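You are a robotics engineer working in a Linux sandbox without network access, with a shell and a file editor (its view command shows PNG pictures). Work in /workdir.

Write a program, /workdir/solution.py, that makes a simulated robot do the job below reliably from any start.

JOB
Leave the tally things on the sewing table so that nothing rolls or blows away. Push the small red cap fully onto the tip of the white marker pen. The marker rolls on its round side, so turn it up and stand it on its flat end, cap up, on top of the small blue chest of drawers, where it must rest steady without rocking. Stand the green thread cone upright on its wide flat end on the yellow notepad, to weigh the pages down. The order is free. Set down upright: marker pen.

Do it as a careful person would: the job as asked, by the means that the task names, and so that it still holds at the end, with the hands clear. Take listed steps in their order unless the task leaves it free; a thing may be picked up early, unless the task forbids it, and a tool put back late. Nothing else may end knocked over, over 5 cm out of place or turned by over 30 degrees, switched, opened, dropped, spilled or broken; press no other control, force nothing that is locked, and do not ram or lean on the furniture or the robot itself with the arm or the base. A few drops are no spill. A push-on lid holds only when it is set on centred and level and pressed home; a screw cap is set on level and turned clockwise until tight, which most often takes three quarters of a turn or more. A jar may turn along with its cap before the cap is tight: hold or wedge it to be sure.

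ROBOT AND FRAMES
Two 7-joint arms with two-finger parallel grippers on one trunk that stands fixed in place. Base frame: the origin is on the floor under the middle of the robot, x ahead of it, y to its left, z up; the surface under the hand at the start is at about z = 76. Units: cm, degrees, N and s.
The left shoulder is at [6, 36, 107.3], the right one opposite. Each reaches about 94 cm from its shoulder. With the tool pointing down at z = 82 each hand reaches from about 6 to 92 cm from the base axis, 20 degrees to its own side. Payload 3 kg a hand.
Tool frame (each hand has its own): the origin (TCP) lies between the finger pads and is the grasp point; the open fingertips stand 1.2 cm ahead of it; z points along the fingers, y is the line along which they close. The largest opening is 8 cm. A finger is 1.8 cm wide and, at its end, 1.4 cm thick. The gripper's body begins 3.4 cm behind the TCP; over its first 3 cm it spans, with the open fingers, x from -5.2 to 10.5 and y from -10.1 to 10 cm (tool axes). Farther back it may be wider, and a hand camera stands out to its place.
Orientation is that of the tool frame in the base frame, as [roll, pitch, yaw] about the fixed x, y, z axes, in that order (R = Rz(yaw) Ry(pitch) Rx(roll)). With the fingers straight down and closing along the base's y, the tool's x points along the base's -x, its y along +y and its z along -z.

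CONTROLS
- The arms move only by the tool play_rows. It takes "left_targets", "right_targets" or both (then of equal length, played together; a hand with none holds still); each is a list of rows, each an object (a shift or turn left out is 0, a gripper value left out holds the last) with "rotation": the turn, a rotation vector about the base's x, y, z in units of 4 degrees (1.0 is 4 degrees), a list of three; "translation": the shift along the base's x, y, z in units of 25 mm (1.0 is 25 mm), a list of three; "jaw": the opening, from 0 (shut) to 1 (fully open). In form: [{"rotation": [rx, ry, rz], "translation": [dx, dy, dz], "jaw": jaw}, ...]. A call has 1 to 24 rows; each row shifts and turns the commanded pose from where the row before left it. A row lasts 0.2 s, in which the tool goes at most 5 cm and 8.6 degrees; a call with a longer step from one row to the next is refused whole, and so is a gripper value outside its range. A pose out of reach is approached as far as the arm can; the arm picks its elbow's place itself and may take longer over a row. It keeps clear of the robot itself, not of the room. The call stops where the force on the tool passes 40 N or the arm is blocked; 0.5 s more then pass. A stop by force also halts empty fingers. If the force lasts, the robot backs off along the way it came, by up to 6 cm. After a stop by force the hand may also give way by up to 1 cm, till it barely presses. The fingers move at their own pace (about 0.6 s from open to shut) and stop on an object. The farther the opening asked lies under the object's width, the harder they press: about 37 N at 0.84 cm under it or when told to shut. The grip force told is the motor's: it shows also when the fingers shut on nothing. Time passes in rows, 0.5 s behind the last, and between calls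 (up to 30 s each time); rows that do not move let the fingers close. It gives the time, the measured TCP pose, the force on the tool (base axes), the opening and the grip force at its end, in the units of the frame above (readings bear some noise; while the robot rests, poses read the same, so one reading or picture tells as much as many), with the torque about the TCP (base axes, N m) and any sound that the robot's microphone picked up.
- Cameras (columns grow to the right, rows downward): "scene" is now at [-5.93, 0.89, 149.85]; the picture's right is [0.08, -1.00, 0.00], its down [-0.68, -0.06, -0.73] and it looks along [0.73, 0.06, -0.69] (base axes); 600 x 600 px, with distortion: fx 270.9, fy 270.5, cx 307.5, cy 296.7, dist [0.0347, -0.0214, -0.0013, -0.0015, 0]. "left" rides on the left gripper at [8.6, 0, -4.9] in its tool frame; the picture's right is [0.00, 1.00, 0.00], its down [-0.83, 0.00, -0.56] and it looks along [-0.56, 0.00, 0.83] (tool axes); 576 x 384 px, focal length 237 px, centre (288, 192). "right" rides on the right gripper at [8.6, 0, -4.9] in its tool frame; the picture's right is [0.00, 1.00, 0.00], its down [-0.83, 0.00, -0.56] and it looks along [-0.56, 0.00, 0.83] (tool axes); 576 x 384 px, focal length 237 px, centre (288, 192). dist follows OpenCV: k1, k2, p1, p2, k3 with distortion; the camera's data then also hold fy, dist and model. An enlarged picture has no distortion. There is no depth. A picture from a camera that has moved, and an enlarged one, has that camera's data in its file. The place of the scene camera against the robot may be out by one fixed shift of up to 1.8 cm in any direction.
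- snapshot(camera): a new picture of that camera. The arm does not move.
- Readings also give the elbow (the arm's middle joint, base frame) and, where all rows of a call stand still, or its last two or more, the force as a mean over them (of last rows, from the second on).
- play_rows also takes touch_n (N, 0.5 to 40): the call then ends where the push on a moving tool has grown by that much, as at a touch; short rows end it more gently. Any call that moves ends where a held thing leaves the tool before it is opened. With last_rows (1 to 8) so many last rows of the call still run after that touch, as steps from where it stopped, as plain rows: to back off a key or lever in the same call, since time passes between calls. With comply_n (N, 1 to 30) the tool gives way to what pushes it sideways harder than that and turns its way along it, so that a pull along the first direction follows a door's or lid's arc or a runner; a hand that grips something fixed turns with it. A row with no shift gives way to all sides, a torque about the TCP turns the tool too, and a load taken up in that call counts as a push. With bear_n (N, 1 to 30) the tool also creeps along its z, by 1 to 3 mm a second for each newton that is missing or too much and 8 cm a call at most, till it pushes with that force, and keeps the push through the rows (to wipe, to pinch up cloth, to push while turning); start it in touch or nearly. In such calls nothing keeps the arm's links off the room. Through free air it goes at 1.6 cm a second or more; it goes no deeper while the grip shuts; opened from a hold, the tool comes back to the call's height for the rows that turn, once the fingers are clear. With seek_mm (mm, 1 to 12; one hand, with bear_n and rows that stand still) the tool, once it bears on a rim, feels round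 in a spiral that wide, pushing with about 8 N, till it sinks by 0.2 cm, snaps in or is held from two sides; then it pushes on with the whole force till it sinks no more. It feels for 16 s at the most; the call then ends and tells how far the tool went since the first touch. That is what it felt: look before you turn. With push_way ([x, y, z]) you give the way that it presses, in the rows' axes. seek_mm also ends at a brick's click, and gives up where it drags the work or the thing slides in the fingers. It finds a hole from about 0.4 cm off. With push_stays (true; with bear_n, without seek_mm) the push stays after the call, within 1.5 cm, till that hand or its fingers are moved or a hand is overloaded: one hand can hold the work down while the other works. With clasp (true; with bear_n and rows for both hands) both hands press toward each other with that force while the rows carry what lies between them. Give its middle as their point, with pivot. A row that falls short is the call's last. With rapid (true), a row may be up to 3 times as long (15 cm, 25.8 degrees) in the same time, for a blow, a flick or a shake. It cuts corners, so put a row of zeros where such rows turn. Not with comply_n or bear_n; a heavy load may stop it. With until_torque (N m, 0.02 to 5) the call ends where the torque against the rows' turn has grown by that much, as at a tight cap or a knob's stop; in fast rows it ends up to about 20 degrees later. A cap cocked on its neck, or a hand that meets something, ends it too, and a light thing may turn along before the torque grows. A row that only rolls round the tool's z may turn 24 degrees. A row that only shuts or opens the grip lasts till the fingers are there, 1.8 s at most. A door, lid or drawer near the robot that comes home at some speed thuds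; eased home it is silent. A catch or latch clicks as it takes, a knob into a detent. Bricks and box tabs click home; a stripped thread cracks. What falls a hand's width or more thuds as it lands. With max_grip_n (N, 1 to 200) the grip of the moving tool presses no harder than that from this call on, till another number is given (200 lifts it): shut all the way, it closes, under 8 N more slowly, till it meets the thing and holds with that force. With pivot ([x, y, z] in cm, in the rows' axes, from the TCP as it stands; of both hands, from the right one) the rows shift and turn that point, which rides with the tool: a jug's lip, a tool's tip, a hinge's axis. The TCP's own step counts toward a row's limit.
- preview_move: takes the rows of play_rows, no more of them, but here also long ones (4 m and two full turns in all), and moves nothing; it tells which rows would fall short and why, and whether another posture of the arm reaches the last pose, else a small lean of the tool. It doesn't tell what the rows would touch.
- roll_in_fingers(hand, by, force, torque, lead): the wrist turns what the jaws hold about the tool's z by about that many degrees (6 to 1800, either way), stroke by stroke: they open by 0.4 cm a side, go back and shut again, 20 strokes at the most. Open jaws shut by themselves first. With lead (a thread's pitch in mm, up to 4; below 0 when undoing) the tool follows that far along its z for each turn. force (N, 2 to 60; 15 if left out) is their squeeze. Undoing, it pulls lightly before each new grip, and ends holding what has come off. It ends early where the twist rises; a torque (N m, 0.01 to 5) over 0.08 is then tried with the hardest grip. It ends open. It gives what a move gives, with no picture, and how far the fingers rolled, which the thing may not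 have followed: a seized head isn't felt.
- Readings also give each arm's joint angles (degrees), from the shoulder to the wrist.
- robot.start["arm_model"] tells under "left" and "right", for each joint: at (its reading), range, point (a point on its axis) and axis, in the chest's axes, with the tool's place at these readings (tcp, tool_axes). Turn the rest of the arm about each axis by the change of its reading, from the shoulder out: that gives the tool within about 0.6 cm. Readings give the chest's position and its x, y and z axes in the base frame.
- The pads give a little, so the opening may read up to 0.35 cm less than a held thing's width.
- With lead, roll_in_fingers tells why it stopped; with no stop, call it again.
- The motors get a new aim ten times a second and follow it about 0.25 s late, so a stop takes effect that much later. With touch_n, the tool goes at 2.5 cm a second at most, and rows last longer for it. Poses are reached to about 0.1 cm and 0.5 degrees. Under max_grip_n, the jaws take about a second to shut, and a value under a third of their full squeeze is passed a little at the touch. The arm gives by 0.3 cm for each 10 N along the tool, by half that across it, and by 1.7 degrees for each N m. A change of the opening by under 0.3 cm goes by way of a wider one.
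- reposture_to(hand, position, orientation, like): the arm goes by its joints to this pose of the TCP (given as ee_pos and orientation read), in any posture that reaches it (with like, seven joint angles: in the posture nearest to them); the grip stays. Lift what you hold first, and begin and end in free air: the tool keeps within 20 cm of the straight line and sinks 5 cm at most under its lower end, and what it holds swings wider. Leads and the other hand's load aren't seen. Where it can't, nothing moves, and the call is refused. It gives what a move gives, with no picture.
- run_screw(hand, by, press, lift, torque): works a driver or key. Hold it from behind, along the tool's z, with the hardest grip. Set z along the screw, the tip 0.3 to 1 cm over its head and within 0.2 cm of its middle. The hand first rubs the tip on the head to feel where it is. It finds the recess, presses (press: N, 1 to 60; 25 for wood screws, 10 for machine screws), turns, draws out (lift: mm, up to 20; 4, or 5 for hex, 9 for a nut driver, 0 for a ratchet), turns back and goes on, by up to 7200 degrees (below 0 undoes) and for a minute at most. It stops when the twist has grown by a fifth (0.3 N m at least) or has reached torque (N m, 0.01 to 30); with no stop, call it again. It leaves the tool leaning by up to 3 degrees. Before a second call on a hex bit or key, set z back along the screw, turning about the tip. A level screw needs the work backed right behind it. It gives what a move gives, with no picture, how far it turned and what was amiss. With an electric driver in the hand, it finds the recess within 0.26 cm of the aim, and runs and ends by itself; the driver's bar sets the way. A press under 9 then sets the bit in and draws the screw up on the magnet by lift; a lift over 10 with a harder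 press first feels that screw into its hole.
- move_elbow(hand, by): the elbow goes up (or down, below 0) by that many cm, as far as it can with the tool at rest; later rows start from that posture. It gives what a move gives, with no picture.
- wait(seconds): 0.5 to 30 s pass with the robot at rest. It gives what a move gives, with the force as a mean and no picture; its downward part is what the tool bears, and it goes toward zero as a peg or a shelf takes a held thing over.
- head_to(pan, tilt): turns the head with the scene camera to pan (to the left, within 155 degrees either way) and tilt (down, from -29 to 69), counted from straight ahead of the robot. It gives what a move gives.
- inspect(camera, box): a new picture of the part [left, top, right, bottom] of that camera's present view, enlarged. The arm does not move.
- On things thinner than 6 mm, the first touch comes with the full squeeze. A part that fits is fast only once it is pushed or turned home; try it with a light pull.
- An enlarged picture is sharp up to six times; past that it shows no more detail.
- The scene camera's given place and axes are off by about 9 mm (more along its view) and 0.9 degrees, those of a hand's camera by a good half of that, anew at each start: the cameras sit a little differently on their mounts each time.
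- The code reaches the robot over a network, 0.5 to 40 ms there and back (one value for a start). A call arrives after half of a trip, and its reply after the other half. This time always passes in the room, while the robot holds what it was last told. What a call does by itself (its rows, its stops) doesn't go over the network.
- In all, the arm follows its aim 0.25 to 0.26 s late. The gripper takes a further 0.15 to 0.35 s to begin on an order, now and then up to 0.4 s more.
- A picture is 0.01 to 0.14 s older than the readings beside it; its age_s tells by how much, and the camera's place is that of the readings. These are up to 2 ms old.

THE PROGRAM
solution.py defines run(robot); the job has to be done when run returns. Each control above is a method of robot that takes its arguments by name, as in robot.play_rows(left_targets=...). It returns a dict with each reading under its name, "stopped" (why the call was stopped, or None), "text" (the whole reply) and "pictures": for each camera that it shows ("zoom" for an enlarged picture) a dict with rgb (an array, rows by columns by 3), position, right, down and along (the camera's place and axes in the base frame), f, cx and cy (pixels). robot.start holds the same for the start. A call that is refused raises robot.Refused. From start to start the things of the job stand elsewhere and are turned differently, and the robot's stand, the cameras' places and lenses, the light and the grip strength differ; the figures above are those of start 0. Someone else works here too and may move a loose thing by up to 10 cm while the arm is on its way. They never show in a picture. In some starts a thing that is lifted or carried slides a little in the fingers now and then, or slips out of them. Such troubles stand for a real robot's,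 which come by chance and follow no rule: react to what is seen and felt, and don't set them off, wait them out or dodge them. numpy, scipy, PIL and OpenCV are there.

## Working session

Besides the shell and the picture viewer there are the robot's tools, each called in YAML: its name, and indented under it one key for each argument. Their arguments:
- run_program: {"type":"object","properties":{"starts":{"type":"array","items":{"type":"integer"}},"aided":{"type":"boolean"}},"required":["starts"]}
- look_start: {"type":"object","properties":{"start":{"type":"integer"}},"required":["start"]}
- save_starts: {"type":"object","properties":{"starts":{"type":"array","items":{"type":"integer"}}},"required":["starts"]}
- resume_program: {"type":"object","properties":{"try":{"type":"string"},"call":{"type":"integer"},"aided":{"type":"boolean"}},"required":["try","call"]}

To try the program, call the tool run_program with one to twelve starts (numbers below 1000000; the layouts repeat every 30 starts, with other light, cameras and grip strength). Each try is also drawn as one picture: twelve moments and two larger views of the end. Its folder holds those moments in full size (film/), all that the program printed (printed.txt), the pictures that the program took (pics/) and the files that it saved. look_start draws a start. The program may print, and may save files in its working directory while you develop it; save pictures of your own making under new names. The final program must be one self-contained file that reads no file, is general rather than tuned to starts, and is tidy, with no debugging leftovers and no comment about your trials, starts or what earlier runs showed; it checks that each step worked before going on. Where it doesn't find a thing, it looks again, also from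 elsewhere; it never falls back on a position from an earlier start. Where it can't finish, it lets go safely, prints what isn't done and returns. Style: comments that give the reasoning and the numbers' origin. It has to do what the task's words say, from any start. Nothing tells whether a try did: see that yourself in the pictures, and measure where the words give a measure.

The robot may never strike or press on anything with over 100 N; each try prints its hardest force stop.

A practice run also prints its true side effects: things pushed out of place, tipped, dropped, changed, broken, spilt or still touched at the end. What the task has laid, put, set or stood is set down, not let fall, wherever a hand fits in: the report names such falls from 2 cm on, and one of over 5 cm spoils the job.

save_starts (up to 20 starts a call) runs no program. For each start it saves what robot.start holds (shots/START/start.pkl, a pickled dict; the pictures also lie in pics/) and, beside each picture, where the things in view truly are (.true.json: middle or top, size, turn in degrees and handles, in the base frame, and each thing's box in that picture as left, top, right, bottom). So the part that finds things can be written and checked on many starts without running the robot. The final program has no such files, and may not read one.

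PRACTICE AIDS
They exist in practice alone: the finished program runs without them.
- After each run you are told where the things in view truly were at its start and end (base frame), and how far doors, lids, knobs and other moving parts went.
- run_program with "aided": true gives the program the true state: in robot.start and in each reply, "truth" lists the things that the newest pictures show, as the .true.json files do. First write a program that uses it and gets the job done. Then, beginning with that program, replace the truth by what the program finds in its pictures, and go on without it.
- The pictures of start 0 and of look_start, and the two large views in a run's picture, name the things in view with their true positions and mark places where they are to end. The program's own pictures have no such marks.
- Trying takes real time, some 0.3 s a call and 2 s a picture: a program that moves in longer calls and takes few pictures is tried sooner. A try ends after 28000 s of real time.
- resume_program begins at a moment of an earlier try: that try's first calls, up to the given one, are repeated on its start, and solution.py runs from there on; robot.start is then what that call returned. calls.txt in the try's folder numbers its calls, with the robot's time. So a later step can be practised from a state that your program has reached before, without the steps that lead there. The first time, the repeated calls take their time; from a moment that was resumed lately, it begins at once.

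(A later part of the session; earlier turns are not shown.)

View /tmp/m.png

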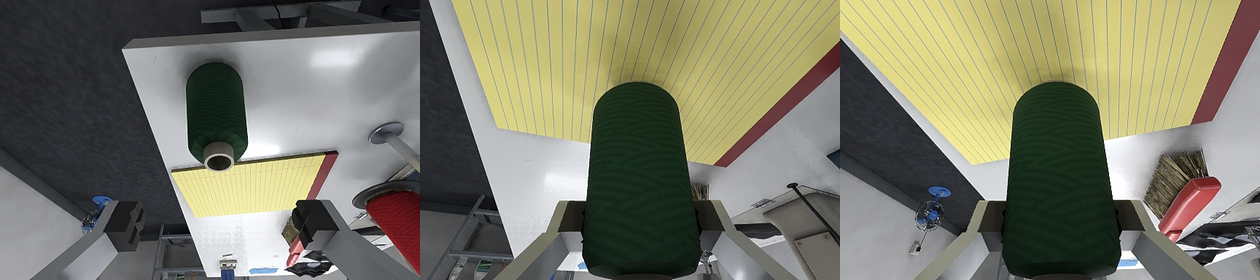

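```bash
cd /workdir && ls && wc -l src/*.py && cat src/a_head.py src/b_vision.py
```

```text
dev
pics
runs
shots
solution.py
src
src_v1
src_v2
start0
summ.py
  166 src/a_head.py
  313 src/b_vision.py
  290 src/c_motion.py
  343 src/d_room.py
  458 src/e_job.py
 1570 total
"""Cap the marker, stand it on the chest of drawers, and stand the green cone on the notepad.

One hand stands the marker on the chest and then pushes the cap onto it from above, so the job
also works where only one arm reaches that side of the table.  Things are found by fitting their
outlines to the pictures; every move is first played on a model of the arm and checked against a
model of the table.  Units: cm, degrees, N.  A pose is a 4 x 4 matrix in the base frame.
"""
import contextlib
import itertools

import cv2
import numpy as np
from scipy.ndimage import binary_fill_holes, map_coordinates
from scipy.optimize import least_squares
from scipy.spatial.transform import Rotation

TABLE_Z, FULL_OPENING = 76.0, 8.0   # given with the robot
TABLE_WIDTH = 80.0                  # this and all sizes below are measured in the cameras' pictures
CHEST_SIZE = (16.0, 18.0, 12.2)     # the drawers pull out along the first of these
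PAD_SIZE = (21.0, 27.5, 0.8)        # the yellow page, without its red binding
BARREL_TOP, NECK_TOP = 8.77, 11.27  # marker: heights of the two steps over its flat end
UP = np.array([0.0, 0.0, 1.0])


class Setback(Exception):
    """A step went wrong in a way that a fresh look and another try may mend."""


class NoWay(Setback):
    """None of the wished poses can be reached without touching something."""


# ---------------------------------------------------------------- geometry

def unit(v):
    return np.asarray(v, float) / np.linalg.norm(v)


def level(heading):
    """The horizontal unit vector of a heading."""
    return np.array([np.cos(np.radians(heading)), np.sin(np.radians(heading)), 0.0])


def heading_of(v):
    return float(np.degrees(np.arctan2(v[1], v[0])))


def angle_between(a, b):
    return float(np.degrees(np.arccos(np.clip(unit(a) @ unit(b), -1, 1))))


def make_pose(position=(0, 0, 0), turn=(0, 0, 0)):
    """The pose at a position, turned by a rotation vector."""
    pose = np.eye(4)
    pose[:3, :3] = Rotation.from_rotvec(turn, degrees=True).as_matrix()
    pose[:3, 3] = position
    return pose


def shifted(pose, by):
    return make_pose(by) @ pose


def turned(pose, turn, about):
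    return make_pose(about, turn) @ make_pose(-np.asarray(about)) @ pose


def swung(pose, direction, about):
    """A pose turned by the least angle that brings its z into a direction."""
    return turned(pose, Rotation.align_vectors(direction, pose[:3, 2])[0].as_rotvec(degrees=True), about)


def apply(pose, points):
    return np.asarray(points, float) @ pose[:3, :3].T + pose[:3, 3]


def stands(pose):
    return pose[2, 2] > 0.9


def tool_pose(position, heading, tilt):
    """Fingers down and camera behind, then tilted so that the fingers point towards the heading."""
    down = make_pose(turn=(0, 180 - tilt, 0))
    return make_pose(position, heading * UP) @ down


def backed_off(tool, distance):
    return tool @ make_pose(-distance * UP)


def loose(width):
    """The opening that leaves 1.3 cm on each side of a thing."""
    return min(width + 2.6, FULL_OPENING)


# ---------------------------------------------------------------- the things' shapes

def lathe(*profile):
    """Points round a convex turned part, from its (height, radius) pairs."""
    a = np.linspace(0, 2 * np.pi, 40, endpoint=False)
    return np.vstack([np.c_[r * np.cos(a), r * np.sin(a), np.full_like(a, z)] for z, r in profile])


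def cuboid(size, foot=(0, 0, 0)):
    corners = itertools.product((-0.5, 0.5), (-0.5, 0.5), (0, 1))
    return np.array(list(corners)) * size + foot


class Shape:
    """A thing in its own frame: the origin under its foot, z upwards when it stands.

    Only its coloured parts are listed, as convex solids or as faces of four corners, since white
    and grey do not show against the table.
    A grip is the TCP's height on the axis, the tool's tilt from it, and a price for that choice.
    """

    def __init__(self, name, colour, parts, match, length=0.0, radius=0.0, slant=0.0, top_grips=(), side_grips=()):
        self.name, self.colour, self.parts = name, colour, parts
        self.top_grips, self.side_grips = top_grips, side_grips
        self.match = match          # the least overlap with a picture that counts as seeing it
        self.length, self.radius = length, radius
        self.slant = slant          # how far the axis dips when the thing lies on its side
        points = np.vstack(parts)
        self.low, self.high = points.min(0), points.max(0)
        self.middle = UP * (self.low + self.high) / 2
        self.reach = np.linalg.norm(points - self.middle, axis=1).max()

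    def grips(self, pose):
        return stands(pose) and self.top_grips or self.side_grips

    def clears_palm(self, height, tilt):
        """Whether a grip keeps the thing's ends off the palm, which is 3.4 cm behind the TCP."""
        along, across, _ = level(tilt)
        end_radius = min(self.radius, 1.4)      # the cone ends in a narrower tube
        return max((self.length - height) * along, -height * along) + end_radius * abs(across) < 3.3

    def resting(self, floor, heading, lying):
        """The pose on a level floor, with the coloured middle over the base frame's origin."""
        pose = make_pose(turn=heading * UP)
        if lying:
            pose = pose @ make_pose(turn=(0, 90 + self.slant, 0))
        x, y, _ = apply(pose, self.middle)
        return shifted(pose, (-x, -y, floor + (self.radius if lying else 0.0)))


# Grips tilted below zero come from the side with the camera towards the top, as a lying thing
# needs.  The cone is held just under the end of its winding, where the palm clears its tube.
MARKER = Shape("marker", "red",
               [lathe((BARREL_TOP, 0.56), (10.75, 0.56), (11.33, 0.29)),
                lathe((11.33, 0.19), (11.92, 0.19), (12.2, 0.02))],
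               match=0.75, length=12.2, radius=0.9, side_grips=((6.2, -78, 0), (6.2, -88, 5), (6.2, -68, 25)))
CAP = Shape("cap", "red",
            [lathe((0, 0.9), (4.49, 0.9), (4.75, 0.7)), cuboid((0.44, 0.32, 3.5), (1.02, 0, 0.82))],
            match=0.78, length=4.75, radius=0.9,
            top_grips=((3.5, 20, 0), (3.5, 32, 3), (3.6, 45, 10), (3.5, 5, 10), (3.4, -20, 20), (3.3, -40, 25)),
            side_grips=((2.9, -80, 0), (2.9, -62, 5)))
PEN = Shape("capped marker", "red", [part + BARREL_TOP * UP for part in CAP.parts],
            match=0.78, length=BARREL_TOP + CAP.length, radius=0.9, side_grips=MARKER.side_grips)
BARREL = Shape("barrel", "white", [lathe((0, 1.0), (BARREL_TOP, 1.0))], match=1)   # 0.1 cm too wide
CONE = Shape("cone", "green", [lathe((0.4, 2.95), (1.2, 3.38), (10.3, 2.43))],
             match=0.65, length=12.0, radius=3.4, slant=6.0,
             top_grips=((9.0, 10, 0), (9.0, 28, 3), (9.0, 45, 10)), side_grips=((8.0, -80, 0),))
# The chest is blue on its top, back and flanks; the drawers on its +x side are grey.
CHEST = Shape("chest", "blue", [cuboid(CHEST_SIZE)[corners] for corners in
                                ([1, 3, 5, 7], [0, 1, 2, 3], [0, 1, 4, 5], [2, 3, 6, 7])], match=0.7)
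PAD = Shape("pad", "yellow", [cuboid(PAD_SIZE)], match=0.6)
# ---------------------------------------------------------------- pictures

class Camera:
    """What is learnt about one camera: its colour cast and how it sits on its mount."""

    def __init__(self, picture):
        # The brighter half of any wide view is table, wall and robot, all of them neutral grey.
        pixels = picture["rgb"].reshape(-1, 3).astype(float)
        bright = pixels[(pixels.min(1) > np.median(pixels.min(1))) & (pixels.max(1) < 250)]
        self.gain = np.median(bright.mean(1, keepdims=True) / bright, axis=0)
        self.mount = np.zeros(6)    # shift and turn from the reported pose, in the camera's axes
        self.landmark = None        # the thing from which that was found


class View:
    """A picture without distortion and colour cast, and the camera that took it.

    What lies behind the given balls (the arms) counts as unseen.
    """

    def __init__(self, picture, camera, balls=()):
        self.camera, self.f = camera, picture["f"]
        self.centre = np.array([picture["cx"], picture["cy"]]) - 0.5    # to whole-pixel indices
        rgb = np.ascontiguousarray(picture["rgb"])
        if "dist" in picture:
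            matrix = np.array([[self.f, 0, self.centre[0]], [0, self.f, self.centre[1]], [0, 0, 1]])
            rgb = cv2.undistort(rgb, matrix, np.asarray(picture["dist"], float))
        self.rgb = cv2.GaussianBlur(rgb * camera.gain, (0, 0), 0.8)
        self.size = np.array(rgb.shape[1::-1])
        self.reported = np.eye(4)
        self.reported[:3] = np.transpose([picture[k] for k in ("right", "down", "along", "position")])
        self.masks = {}
        self.clear = np.ones(rgb.shape[:2], np.uint8)
        for ball in balls:
            (u, v), depth = self.project(ball[:3])
            if depth > ball[3] + 1:
                cv2.circle(self.clear, (round(u), round(v)), round(self.f * (ball[3] + 0.2) / depth), 0, -1)

    def pose(self):
        return self.reported @ make_pose(self.camera.mount[:3], self.camera.mount[3:])

    def project(self, points):
        """Pixels and depths of points; what lies behind the lens lands far outside the picture."""
        pose = self.pose()
        local = (np.asarray(points, float) - pose[:3, 3]) @ pose[:3, :3]
        depth = np.maximum(local[..., 2], 0.5)
        return self.centre + self.f * local[..., :2] / depth[..., None], depth

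    def shows(self, pixels):
        return np.all((pixels >= 0) & (pixels <= self.size - 1), axis=-1)

    def at_height(self, pixel, z):
        """Where a pixel's ray meets a level, or None if it does not."""
        pose = self.pose()
        ray = pose[:3, :3] @ np.append((pixel - self.centre) / self.f, 1)
        along = (z - pose[2, 3]) / ray[2]
        return pose[:3, 3] + along * ray if along > 0 else None

    def mask(self, colour):
        """Colours are told by ratios of the channels, which shade leaves alone.

        The limits lie about midway between a thing under glare and its nearest look-alike: the
        brown door and the stain for red and yellow, the floor and the vivid crate for blue.
        """
        if colour not in self.masks:
            r, g, b = np.moveaxis(self.rgb, 2, 0)
            if colour == "red":
                mask = (r - g > 0.12 * (r + g) + 3) & (b > g - 0.07 * r) & (r - b > 0.6 * (r - g))
            elif colour == "green":
                mask = (g - r > 0.1 * (g + r) + 2) & (g - b > 0.3 * (g - r))
            elif colour == "yellow":
                mask = (g - b > 0.08 * (g + b) + 4) & (abs(r - g) < 0.45 * (g - b))
            else:
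                mask = (b - r > 0.035 * (b + r) + 4) & (b < 2.6 * r) & (g - r > 0.25 * (b - r))
            kernel = np.ones((3, 3), np.uint8)
            mask = cv2.morphologyEx(mask.astype(np.uint8), cv2.MORPH_CLOSE, kernel)
            self.masks[colour] = cv2.morphologyEx(mask, cv2.MORPH_OPEN, kernel)
        return self.masks[colour]

    def blobs(self, colour):
        """Centre and area of each patch of a colour, the largest first."""
        _, _, stats, centres = cv2.connectedComponentsWithStats(self.mask(colour))
        return sorted(zip(centres[1:], stats[1:, cv2.CC_STAT_AREA]), key=lambda blob: -blob[1])[:15]

    def hulls(self, shape, pose):
        """The outline of each part of a thing, as a convex polygon of pixels."""
        lens, along = self.reported[:3, 3], self.reported[:3, 2]
        for part in shape.parts:
            points = apply(pose, part)
            middle = points.mean(0)
            if len(part) == 4 and (lens - middle) @ (middle - apply(pose, shape.middle)) < 0:
                continue    # a face that is turned away
            # What reaches behind the lens is cut off 1.5 cm before it.
            depths = (points - lens) @ along - 1.5
            ahead, behind = depths > 0, depths <= 0
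            shares = depths[ahead, None] / (depths[ahead, None] - depths[behind])
            cuts = points[ahead, None] + shares[..., None] * (points[behind] - points[ahead, None])
            if ahead.any():
                pixels = self.project(np.vstack([points[ahead], cuts.reshape(-1, 3)]))[0]
                yield pixels[cv2.convexHull(pixels.astype(np.float32), returnPoints=False)[:, 0]]

    def drawn(self, shape, pose):
        mask = np.zeros(self.rgb.shape[:2], np.uint8)
        for hull in self.hulls(shape, pose):
            cv2.fillConvexPoly(mask, np.rint(hull * 16).astype(np.int32), 1, shift=4)
        return mask

    def unhidden(self, shape, pose):
        """Where a thing could show: clear of the arms and, seen from behind, of its own barrel."""
        if shape in (MARKER, PEN) and apply(np.linalg.inv(pose), self.reported[:3, 3])[2] < BARREL_TOP:
            return self.clear > self.drawn(BARREL, pose)
        return self.clear > 0

    def share_seen(self, shape, pose):
        """How much of a thing's outline lies in the picture and is not hidden."""
        whole = sum(cv2.contourArea(hull.astype(np.float32)) for hull in self.hulls(shape, pose))
        return (self.drawn(shape, pose) & self.unhidden(shape, pose)).sum() / max(whole, 1)

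    def patch(self, shape, pose, slack):
        """The patches of a thing's colour that come within some cm of its outline at a pose, and
        how many cm outside that outline each pixel lies."""
        scale = self.f / np.linalg.norm(apply(pose, shape.middle) - self.reported[:3, 3])     # pixels to a cm
        away = cv2.distanceTransform(1 - self.drawn(shape, pose), cv2.DIST_L2, 3) / scale
        mask = self.mask(shape.colour)
        if shape is CHEST:      # without the thin frame round its drawers
            mask = cv2.morphologyEx(mask, cv2.MORPH_OPEN, np.ones((int(0.5 * scale) * 2 + 1,) * 2, np.uint8))
        count, labels = cv2.connectedComponents(mask)
        near = np.bincount(labels[(away <= slack) & (mask > 0)], minlength=count)
        # Beside the main patch, one that mostly lies elsewhere is something else.
        patch = ((near > 0) & ((near == near.max()) | (2 * near > np.bincount(labels.ravel()))))[labels]
        return binary_fill_holes(patch).astype(np.uint8), away     # such as glare, or the cap's dark mouth

    def overlap(self, shape, pose, expected=False):
        """Intersection over union of a thing's outline and the patch under it: 1 is a match.

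        For a thing that is expected there only a band round it counts, since its patch may run
        on into something of the same colour behind it.
        """
        patch, away = self.patch(shape, pose, 0)
        if len(shape.parts) == 1 and patch.any():       # convex: a notch is something in front of it
            cv2.fillConvexPoly(patch, cv2.convexHull(cv2.findNonZero(patch)), 1)
        counted = self.unhidden(shape, pose) & (away < (0.12 * shape.reach if expected else np.inf))
        drawn, patch = (away == 0)[counted], patch[counted] > 0
        return (drawn & patch).sum() / max((drawn | patch).sum(), 1)

    def edge(self, shape, pose, slack):
        """Up to 160 points of the patch's edge near a thing, each at the steepest change of colour.

        A threshold alone would misplace the edge by a pixel against light or dark ground, which
        matters where distance is judged from width.
        """
        patch, away = self.patch(shape, pose, slack)
        contours, _ = cv2.findContours(patch, cv2.RETR_EXTERNAL, cv2.CHAIN_APPROX_NONE)
        if not contours:
            return np.zeros((0, 2))
        points = np.vstack([c[:, 0] for c in contours])
        points = points[np.all((points > 3) & (points < self.size - 4), axis=1)]
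        points = points[(self.unhidden(shape, pose) & (away < slack + 0.4 * shape.reach))[points[:, 1], points[:, 0]]]
        points = points[::len(points) // 160 + 1]
        slope_v, slope_u = np.gradient(cv2.GaussianBlur(patch.astype(float), (0, 0), 2))
        normals = np.c_[slope_u[points[:, 1], points[:, 0]], slope_v[points[:, 1], points[:, 0]]]
        normals /= np.linalg.norm(normals, axis=1, keepdims=True) + 1e-9
        steps = np.arange(-4, 4.1, 0.5)
        line = points[:, None] + steps[:, None] * normals[:, None]
        colours = np.stack([map_coordinates(self.rgb[..., c], (line[..., 1], line[..., 0]), order=1,
                                            mode="nearest") for c in range(3)], axis=-1)
        change = np.linalg.norm(np.gradient(colours, axis=1), axis=-1)
        weight = np.maximum(change - 0.6 * change.max(1, keepdims=True), 1e-9)
        return points + normals * (weight @ steps / weight.sum(1))[:, None]

    def misses(self, shape, pose, points):
        """How many pixels each point lies outside a thing's outline."""
        distances = [np.full(len(points), 1000.0)]
        for hull in self.hulls(shape, pose):
            sides = np.roll(hull, -1, axis=0) - hull
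            normals = sides[:, ::-1] * (1, -1) / (np.linalg.norm(sides, axis=1, keepdims=True) + 1e-9)
            distances.append((points @ normals.T - (hull * normals).sum(1)).max(1))
        return np.min(distances, axis=0)


# How far a fit may change a pose: shift along x, y, z; turn about x, y, z; spin about its own axis.
ON_SURFACE = (5, 5, 0, 0, 0, 60, 0)
ROLLING = (5, 5, 0, 0, 0, 60, 90)
# In the fingers z is the thing's axis and y the line of closing.  Closing shifts it a little;
# after that it can only slide and swivel between the flat pads.
JUST_GRIPPED = (0.3, 0.3, 0.3, 0, 0, 0, 30)
CARRIED = (0.15, 0.03, 0.5, 0, 4, 0, 10)
SLIPPED = (0.4, 0.05, 0.8, 0, 10, 0, 10)
MOUNT_SPREAD = (0.35, 0.35, 0.35, 0.35, 0.35, 0.35)     # the stated 5 mm and 0.5 degrees, per axis


def fit(shape, pose, views, freedom, slack=0.5, frame=None, calibrate=False):
    """The pose near a guess whose outline suits the views best.

    The freedom counts in a frame, if none is given in the base's axes at the thing's middle.
    With calibrate, the mount of the camera that took the views is fitted along with it.
    """
    edges = [view.edge(shape, pose, slack) for view in views]
    if min(len(edge) for edge in edges) < 12:
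        return pose
    free = np.flatnonzero(freedom)
    spread = np.r_[np.take(freedom, free), MOUNT_SPREAD if calibrate else ()]
    if frame is None:
        frame = make_pose(apply(pose, shape.middle))
    in_frame = np.linalg.inv(frame) @ pose

    def changed(x):
        change = np.zeros(7)
        change[free] = x[:len(free)]
        if calibrate:
            views[0].camera.mount = x[len(free):].copy()
        return frame @ make_pose(change[:3], change[3:6]) @ in_frame @ make_pose(turn=change[6] * UP)

    def residuals(x, tolerance, stiffness):
        candidate = changed(x * spread)
        miss = np.concatenate([v.misses(shape, candidate, e) for v, e in zip(views, edges)])
        # Edges made by whatever hides part of the thing are outliers: the Cauchy loss drops them.
        return np.r_[np.sign(miss) * tolerance * np.sqrt(np.log1p((miss / tolerance) ** 2)), stiffness * x]

    def solved(*stages):
        x = np.zeros(len(spread))
        for stage in stages:
            x = least_squares(residuals, x, args=stage, ftol=1e-4, max_nfev=25).x
        return x

    # Turning is held back at first, or the cap's clip would swing round to make up for a shift.
    # The coarse stages reach far, but something of the same colour behind can lead them astray.
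    coarse, fine = ((12.0, np.where(spread > 20, 200, 2)), (8.0, 2), (3.0, 2)), (1.0, 2)
    best = min(solved(*coarse, fine), solved(fine), key=lambda x: np.linalg.norm(residuals(x, *fine)))
    return changed(best * spread)


def mouth_checked(pose, view):
    """The cap's pose, turned end for end if the end in view is the other one.

    The outline hardly tells the ends apart, but the mouth is at most 0.7 times as bright as its
    rim, while the closed end is even.
    """
    lens = apply(np.linalg.inv(pose), view.pose()[:3, 3])
    end = 0 if lens[2] < CAP.length / 2 else CAP.length
    rings = view.project(apply(pose, lathe((end, 0.3), (end, 0.7))))[0]
    if abs(unit(lens - end * UP)[2]) < 0.3 or not view.shows(rings).all():
        return pose
    middle, rim = np.median(map_coordinates(view.rgb[..., 0], rings.T[::-1], order=1).reshape(2, -1), axis=1)
    return pose if (middle < 0.83 * rim) == (end == 0) else pose @ make_pose(CAP.length * UP, (180, 0, 0))


def freedom_at_rest(shape, pose):
    return ROLLING if shape in (CAP, PEN) and not stands(pose) else ON_SURFACE


def resting_poses(shape, view, pixel, floor):
    """The ways in which a thing may stand or lie on a floor and show at a pixel."""
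    clipped = shape in (CAP, PEN)
    headings = range(0, 360, 90) if clipped else (0,) if shape.radius else range(0, 360, 30)
    poses = [shape.resting(floor, heading, False) for heading in headings]
    if shape.radius:
        spins = (-60, 60) if clipped else (0,)      # a lying cap rolls until its clip is down
        poses += [shape.resting(floor, heading, True) @ make_pose(turn=spin * UP)
                  for heading in range(0, 360, 30) for spin in spins]
    for pose in poses:
        place = view.at_height(pixel, apply(pose, shape.middle)[2])
        if place is not None:
            yield shifted(pose, place * (1, 1, 0))


def centred(shape, pose, view, pixel):
    """A pose moved on its level so that the centre of its outline falls on a pixel."""
    moments, z = cv2.moments(view.drawn(shape, pose)), apply(pose, shape.middle)[2]
    centre = np.array([moments["m10"], moments["m01"]]) / max(moments["m00"], 1)
    wanted, got = view.at_height(pixel, z), view.at_height(centre, z)
    return pose if wanted is None or got is None else shifted(pose, wanted - got)


def find_table(views, weights):
    """The table's frame: origin in the middle of its near edge, x into the table.

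    The views are laid flat on the table's level, bright counting for the table and dark (the
    floor) against it; a pattern of the near edge and both sides is then slid and turned over their
    mean.  In a sum the far parts, which more cameras see, would outweigh the near edge.
    """
    half = 150
    xs = np.arange(-half, half + 1.0)
    grid = np.stack([*np.meshgrid(xs, xs), np.full((len(xs), len(xs)), TABLE_Z)], axis=-1)
    evidence, witnesses = np.zeros((2, *grid.shape[:2]), np.float32)
    for view, weight in zip(views, weights):
        pixels, depth = view.project(grid)
        u, v = np.moveaxis(np.clip(np.rint(pixels), 0, view.size - 1).astype(int), -1, 0)
        seen = view.shows(pixels) & (depth > 5) & (view.clear[v, u] > 0)
        light = view.rgb.min(2)[v, u]
        if seen.any():
            white = np.percentile(light[seen], 90)
            evidence += weight * seen * np.clip((light / white - 0.47) * 8, -1, 1)
            witnesses += weight * seen
    evidence /= np.maximum(witnesses, min(weights))
    band, depth, side = 5, 50, int(TABLE_WIDTH / 2)
    pattern = -np.ones((2 * (side + band), depth + band), np.float32)
    pattern[band:-band, band:] = 1
    pattern[2 * band:-2 * band, 2 * band:] = 0
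    origin = np.array([band - 0.5, band + side - 0.5])

    def match(yaw):
        matrix = cv2.getRotationMatrix2D((half, half), yaw, 1)
        scores = cv2.matchTemplate(cv2.warpAffine(evidence, matrix, evidence.shape), pattern, cv2.TM_CCORR)
        scores[:, :half] = scores[:, half + 90:] = 0    # the near edge is ahead and within reach
        _, score, _, corner = cv2.minMaxLoc(scores)
        return score, yaw, np.array(corner) + origin - half

    rough = max(match(yaw) for yaw in range(-100, 101, 2))[1]
    _, yaw, place = max(match(yaw) for yaw in rough + np.arange(-2, 2.1, 0.5))
    return make_pose(turn=yaw * UP) @ make_pose((*place, TABLE_Z))
```

```bash
cd /workdir && cat src/c_motion.py
```

```text
# ---------------------------------------------------------------- the arms

# The hand and wrist as balls in the tool frame: x, y, z, radius.  They fill the stated bounds of
# the gripper's body, with its camera, wrist and forearm as they show in the pictures.
HAND_BALLS = ([(0, y, z, 2.4) for y in (-8, -4, 0, 4, 8) for z in (-6, -10)]
              + [(-3.2, 0, -6.8, 2.4), (4.8, 0, -7.5, 2.4), (8.7, 0, -6.6, 2.4), (0, -7, -14, 2.5),
                 (0, 7, -14, 2.5), (0, 0, -15, 4.6), (0, 0, -20, 5), (0, 0, -25, 5.5)])
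LOAD_BALLS = 5
EASY_POSTURE = (0, -25, 0, 145, 0, 60, 0)       # elbow up, fingers down, 40 cm before the shoulder
CAMERA_PLACE = (8.6, 0, -4.9)                   # given with the robot

# Pushes that end a move.  The force readings scatter by 0.5 N, so 1.5 N is the least that tells a
# touch; longer moves need more against false alarms, and the pad gives way at about 3 N.
GRAZE, TOUCH, BUMP, FIRM = 1.5, 2.0, 2.5, 4.0


def tool_balls(opening, load=None, grip=None):
    """The hand with its fingers at an opening, and with a thing held at a pose in the tool frame."""
    balls = HAND_BALLS + [(0, side * (opening / 2 + out), z, radius) for side in (-1, 1)
                          for out, z, radius in ((0.7, 0.3, 0.9), (1.0, -1.2, 1.1), (1.2, -2.8, 1.3))]
    if load:
        heights = np.linspace(0.6 * load.radius, load.length - load.radius, LOAD_BALLS)
        balls = balls + [(*apply(grip, height * UP), load.radius) for height in heights]
    return np.array(balls, float)


def placed(poses, balls):
    """Balls carried by each of many poses."""
    centres = balls[:, :3] @ poses[:, :3, :3].swapaxes(1, 2) + poses[:, None, :3, 3]
    return np.concatenate([centres, np.broadcast_to(balls[:, 3:], (*centres.shape[:2], 1))], axis=2)


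def differences(starts, goals):
    """Shifts and turns (in radians) that lead from many poses to their goals."""
    turns = Rotation.from_matrix(goals[:, :3, :3] @ starts[:, :3, :3].swapaxes(1, 2))
    return goals[:, :3, 3] - starts[:, :3, 3], turns.as_rotvec()


class Arm:
    """One arm: its controls, its latest readings, what it holds, and a model of its joints."""

    def __init__(self, robot, side):
        self.robot, self.side = robot, side
        self.outwards = 1 if side == "left" else -1
        self.load = self.grip = None    # the thing held, and its pose in the tool frame
        self.lost_at = None             # where the hand was when a thing last slipped out
        self.heard, self.knocks = [], 0
        self.read(robot.start)

        model = robot.start["arm_model"][side]
        trunk = np.array(robot.start["chest position"])
        self.points, self.axes = model["point"] + trunk, np.array([unit(a) for a in model["axis"]])
        self.zero, self.limits = np.array(model["at"]), np.transpose(model["range"]).astype(float)
        self.limits[0, 3] = 30      # at 27 degrees the elbow is straight and the arm loses its way
        self.tool = np.eye(4)
        self.tool[:3] = np.transpose([*model["tool_axes"], model["tcp"] + trunk])
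        self.twists = np.zeros((7, 4, 4))
        for twist, axis, point in zip(self.twists, self.axes, self.points):
            twist[:3] = np.cross(axis, [*np.eye(3), -point]).T
        self.shoulder = self.points[0]

        # The forearm is a tube up from the wrist, with a plate on the side of the robot's middle.
        elbow, wrist = self.points[3:5]
        along = self.axes[4] * np.sign(self.axes[4] @ (elbow - wrist))
        plate = -7.5 * self.outwards * self.axes[5]
        self.elbow_ball = np.array([(*elbow, 9.0)])
        self.forearm_balls = np.array([(*(wrist + d * along), 6.0) for d in (0, 8, 16, 24, 32)]
                                      + [(*(wrist + d * along + plate), 5.5) for d in (0, 8, 16)])

    def links(self, joints):
        """For many sets of joint angles: how far each link has moved, and then the tool's pose."""
        angles = np.radians(joints - self.zero)[:, :, None, None]
        turns = np.eye(4) + np.sin(angles) * self.twists + (1 - np.cos(angles)) * (self.twists @ self.twists)
        links = list(itertools.accumulate(turns.swapaxes(0, 1), np.matmul))
        return np.stack(links + [links[-1] @ self.tool], axis=1)

    def balls(self, joints, on_tool):
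        links = self.links(joints)
        return np.concatenate([placed(links[:, 3], self.elbow_ball), placed(links[:, 4], self.forearm_balls),
                               placed(links[:, 7], on_tool)], axis=1)

    def solve(self, joints, goals, rounds):
        """Joint angles for many goals, and which were reached.

        Damped least squares with 30 cm counting as one radian picks the elbow as the robot does.
        """
        for remaining in range(rounds, -1, -1):
            links = self.links(joints)
            shifts, turns = differences(links[:, 7], goals)
            errors = np.c_[shifts / 30, turns]
            if not remaining:
                return joints, np.linalg.norm(errors, axis=1) < 0.005
            axes = np.einsum("nkij,kj->nki", links[:, :7, :3, :3], self.axes)
            points = np.einsum("nkij,kj->nki", links[:, :7, :3, :3], self.points) + links[:, :7, :3, 3]
            rates = np.concatenate([np.cross(axes, links[:, 7:, :3, 3] - points) / 30, axes], axis=2)
            damped = rates.swapaxes(1, 2) @ rates + 1e-3 * np.eye(6)
            steps = np.degrees(rates @ np.linalg.solve(damped, errors[..., None]))[..., 0]
            steps /= np.maximum(1, abs(steps).max(1, keepdims=True) / 20)
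            joints = np.clip(joints + steps, *self.limits)

    def read(self, reply):
        self.pose = make_pose(reply[f"{self.side}_ee_pos"])
        self.pose[:3, :3] = Rotation.from_euler("xyz", reply[f"{self.side}_orientation"], degrees=True).as_matrix()
        self.joints = np.array(reply[f"{self.side}_joint angles"], float)
        self.opening, self.stopped = reply[f"{self.side}_opening"], reply["stopped"]
        self.heard += [line for line in reply["text"].splitlines() if line.startswith("heard")]

    def play(self, rows, **options):
        self.read(self.robot.play_rows(**{f"{self.side}_targets": rows}, **options))
        if self.load and self.opening < self.load.radius:
            lost, self.load, self.lost_at = self.load, None, self.pose[:3, 3]
            raise Setback(f"the {lost.name} slipped out of the fingers")

    def set_opening(self, opening):
        if abs(opening - self.opening) > 0.3:
            self.play([{"jaw": opening / FULL_OPENING}])

    def slide(self, goal, pace, **options):
        """A straight move at some cm a row (and twice that in degrees); says if it was stopped."""
        shift, turn = (d[0] for d in differences(self.pose[None], goal[None]))
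        turn = np.degrees(turn)
        count = int(max(np.linalg.norm(shift) / pace, np.linalg.norm(turn) / max(2 * pace, 1))) + 1
        row = {"translation": (shift / count / 2.5).tolist(), "rotation": (turn / count / 4).tolist()}
        for done in range(0, count, 24):
            self.play([row] * min(24, count - done), **options)
            if self.stopped:
                return True
        return False

    def move(self, goal, pace=4.0):
        """A move through free air.

        Rows may be 5 cm and 8.6 degrees long.  With a load it goes by touch, and so at a crawl:
        a thing that has slid down in the fingers then pushes nothing away, and none is flung.
        """
        if self.feel(goal, min(pace, 2.0), BUMP) if self.load else self.slide(goal, pace):
            self.knocks += not self.load
            raise Setback(f"the {self.side} arm met something on its way")
        if np.linalg.norm(self.pose[:3, 3] - goal[:3, 3]) > 1 or angle_between(self.pose[:3, 0], goal[:3, 0]) > 4:
            raise Setback(f"the {self.side} arm fell short of its goal")

    def feel(self, goal, pace, force):
        """A move that ends at a touch; says if there was one.  It overshoots by about one row."""
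        return self.slide(goal, pace, touch_n=force)


# ---------------------------------------------------------------- planning

def block(pose, low, high, margin):
    """An obstacle: a box between two corners in a pose's frame, padded all round."""
    return np.linalg.inv(pose @ make_pose(np.add(low, high) / 2)), np.subtract(high, low) / 2, margin


def rod(start, end, radius):
    along = end - start
    return block(swung(make_pose(start), along, start), (0, 0, 0), np.linalg.norm(along) * UP, radius)


class Rehearsal:
    """Prices postures and straight moves of an arm, many at a time; infinity rules one out.

    One unit is a step of 3 cm in free air.  Coming within 4 cm of an obstacle or 15 degrees of a
    joint's end costs extra, since neither the model nor the things' places are exact.  A load is
    best kept low and away from the table's edges, in case it slips.
    """

    def __init__(self, arm, blocks, table, opening, load=None, grip=None):
        self.arm, self.on_tool, self.loaded = arm, tool_balls(opening, load, grip), load is not None
        self.to_table = np.linalg.inv(table)
        frames, self.halves, self.margins = (np.array(column) for column in zip(*blocks))
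        self.axes, self.origins = frames[:, :3, :3].reshape(-1, 3).T, frames[:, :3, 3]
        # An arm that is too close to something already may still move away from it.
        self.least = np.minimum(self.gaps(arm.balls(arm.joints[None], self.on_tool))[0] - 0.1, 0)

    def distances(self, points):
        local = (points @ self.axes).reshape(*points.shape[:-1], -1, 3) + self.origins
        outside = np.maximum(abs(local) - self.halves, 0)
        return np.sqrt(np.einsum("...i,...i", outside, outside)) - self.margins

    def edge_distance(self, points):
        x, y, _ = apply(self.to_table, points).T
        return np.minimum(x, TABLE_WIDTH / 2 - abs(y))

    def gaps(self, balls):
        gaps = self.distances(balls[..., :3]) - balls[..., 3:]
        if self.loaded:     # a load goes by touch, and needs less room
            gaps[:, -LOAD_BALLS:] = np.maximum(gaps[:, -LOAD_BALLS:], 2.5 * gaps[:, -LOAD_BALLS:])
        return gaps.min(1)

    def strain(self, joints):
        balls = self.arm.balls(joints, self.on_tool)
        gaps = self.gaps(balls)
        leeway = np.minimum(joints - self.arm.limits[0], self.arm.limits[1] - joints)
        cost = 8 * (np.maximum(1 - gaps / 4, 0) ** 2).sum(1) + 5 * (np.maximum(1 - leeway / 15, 0) ** 2).sum(1)
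        if self.loaded:
            middles = balls[:, -LOAD_BALLS:, :3].mean(1)
            cost += 0.3 * (middles[:, 2] - TABLE_Z) + 2 * np.maximum(10 - self.edge_distance(middles), 0)
        return np.where((gaps > self.least).all(1) & (leeway > 0).all(1), cost, np.inf)

    def sweep(self, joints, goals, costs):
        """The joint angles after straight moves, and the costs so far with theirs added."""
        joints, costs = joints.copy(), np.array(costs, float)
        starts = self.arm.links(joints)[:, 7]
        shifts, turns = differences(starts, goals)
        counts = np.maximum(np.linalg.norm(shifts, axis=1) / 3, np.linalg.norm(turns, axis=1) / 0.12) // 1 + 1
        for step in itertools.count(1):
            going = np.flatnonzero((counts >= step) & np.isfinite(costs))
            if not len(going):
                return joints, costs
            share, aims = step / counts[going, None], starts[going]
            aims[:, :3, 3] += share * shifts[going]
            aims[:, :3, :3] = Rotation.from_rotvec(share * turns[going]).as_matrix() @ aims[:, :3, :3]
            after, reached = self.arm.solve(joints[going], aims, 2)
            travel = np.maximum(1, abs(after - joints[going]).max(1) / 10) ** 2
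            strain = (self.strain(after) + self.strain((joints[going] + after) / 2)) / 2
            costs[going] += np.where(reached, travel + strain, np.inf)
            joints[going] = after

    def follow(self, joints, paths, costs):
        """The costs so far with those of some straight moves, one after the other, added."""
        for goals in paths.swapaxes(0, 1):
            joints, costs = self.sweep(joints, goals, costs)
        return costs


def screen(far, near, options, costs):
    """Prices options without the way there, and gives the posture in which each begins.

    An option is a pose in free air, judged by the far rehearsal, and the straight moves that
    follow it, judged by the near one.  It is sought from the present posture and from an easy one.
    """
    arm, count = far.arm, len(options)
    options = np.concatenate([options, options])
    joints, reached = arm.solve(np.repeat([arm.joints, EASY_POSTURE], count, axis=0), options[:, 0], 30)
    costs = np.tile(costs + np.zeros(count), 2) + np.where(reached, far.strain(joints), np.inf)
    costs[count:] += 20     # the elbow may not come to where the easy posture has it
    costs = near.follow(joints, options[:, 1:], costs + abs(joints - arm.joints).max(1) / 10)
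    better = np.arange(count) + count * costs.reshape(2, count).argmin(0)
    return costs[better], joints[better]


def plan(far, near, options, costs, random):
    """The index of the best option and the poses that lead to its first, or None.

    A tree of straight moves grows from the arm's posture through random poses, which lie above
    and between the start, the goals and the free air before the robot.
    """
    arm = far.arm
    rough, postures = screen(far, near, options, costs)
    chosen = [index for index in np.argsort(rough)[:10] if np.isfinite(rough[index])]
    if not chosen:
        return None
    tree = fresh = [(0.0, arm.joints, [])]
    best = (np.inf, None)
    for depth in range(7):
        pairs = list(itertools.product(fresh, chosen))
        if pairs:
            index = np.array([index for _, index in pairs])
            joints, totals = far.sweep(np.array([node[1] for node, _ in pairs]), options[index, 0],
                                       costs[index] + [node[0] for node, _ in pairs])
            totals = near.follow(joints, options[index, 1:], totals)
            (_, _, route), winner = pairs[totals.argmin()]
            if totals.min() < best[0]:
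                best = (totals.min(), (winner, route + [options[winner, 0]]))
        if best[0] < rough.min() + 15 + 40 * depth:
            break
        parents = [tree[k] for k in random.integers(len(tree), size=60)]
        stops = np.array([waypoint(arm, node[1], postures[random.choice(chosen)], random) for node in parents])
        joints, totals = far.sweep(np.array([node[1] for node in parents]), stops, [node[0] for node in parents])
        fresh = [(totals[k], joints[k], parents[k][2] + [stops[k]])
                 for k in np.argsort(totals)[:25] if np.isfinite(totals[k])]
        tree = tree + fresh
    return best[1]


def waypoint(arm, posture, goal, random):
    """A random pose between three postures: a given one, the goal's and the easy one.

    Its place, height and turn are drawn apart, so that a way can rise first.  The turn is drawn
    among the joint angles, so that a wound-up wrist goes the long way round.
    """
    postures = np.array([posture, goal, EASY_POSTURE])
    across, rising, turning = random.dirichlet((0.5, 0.5, 0.1 if arm.load else 0.25), 3)
    *poses, stop = arm.links(np.vstack([postures, turning @ postures]))[:, 7]
    places, scatter = np.array(poses)[:, :3, 3], random.uniform(0, 1.3)
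    stop[:2, 3] = across @ places[:, :2] + random.normal(0, 7 * scatter, 2)
    stop[2, 3] = rising @ places[:, 2] + random.uniform(0, 20 * scatter)
    return turned(stop, scatter * random.normal(0, (8, 8, 20)), stop[:3, 3])
```

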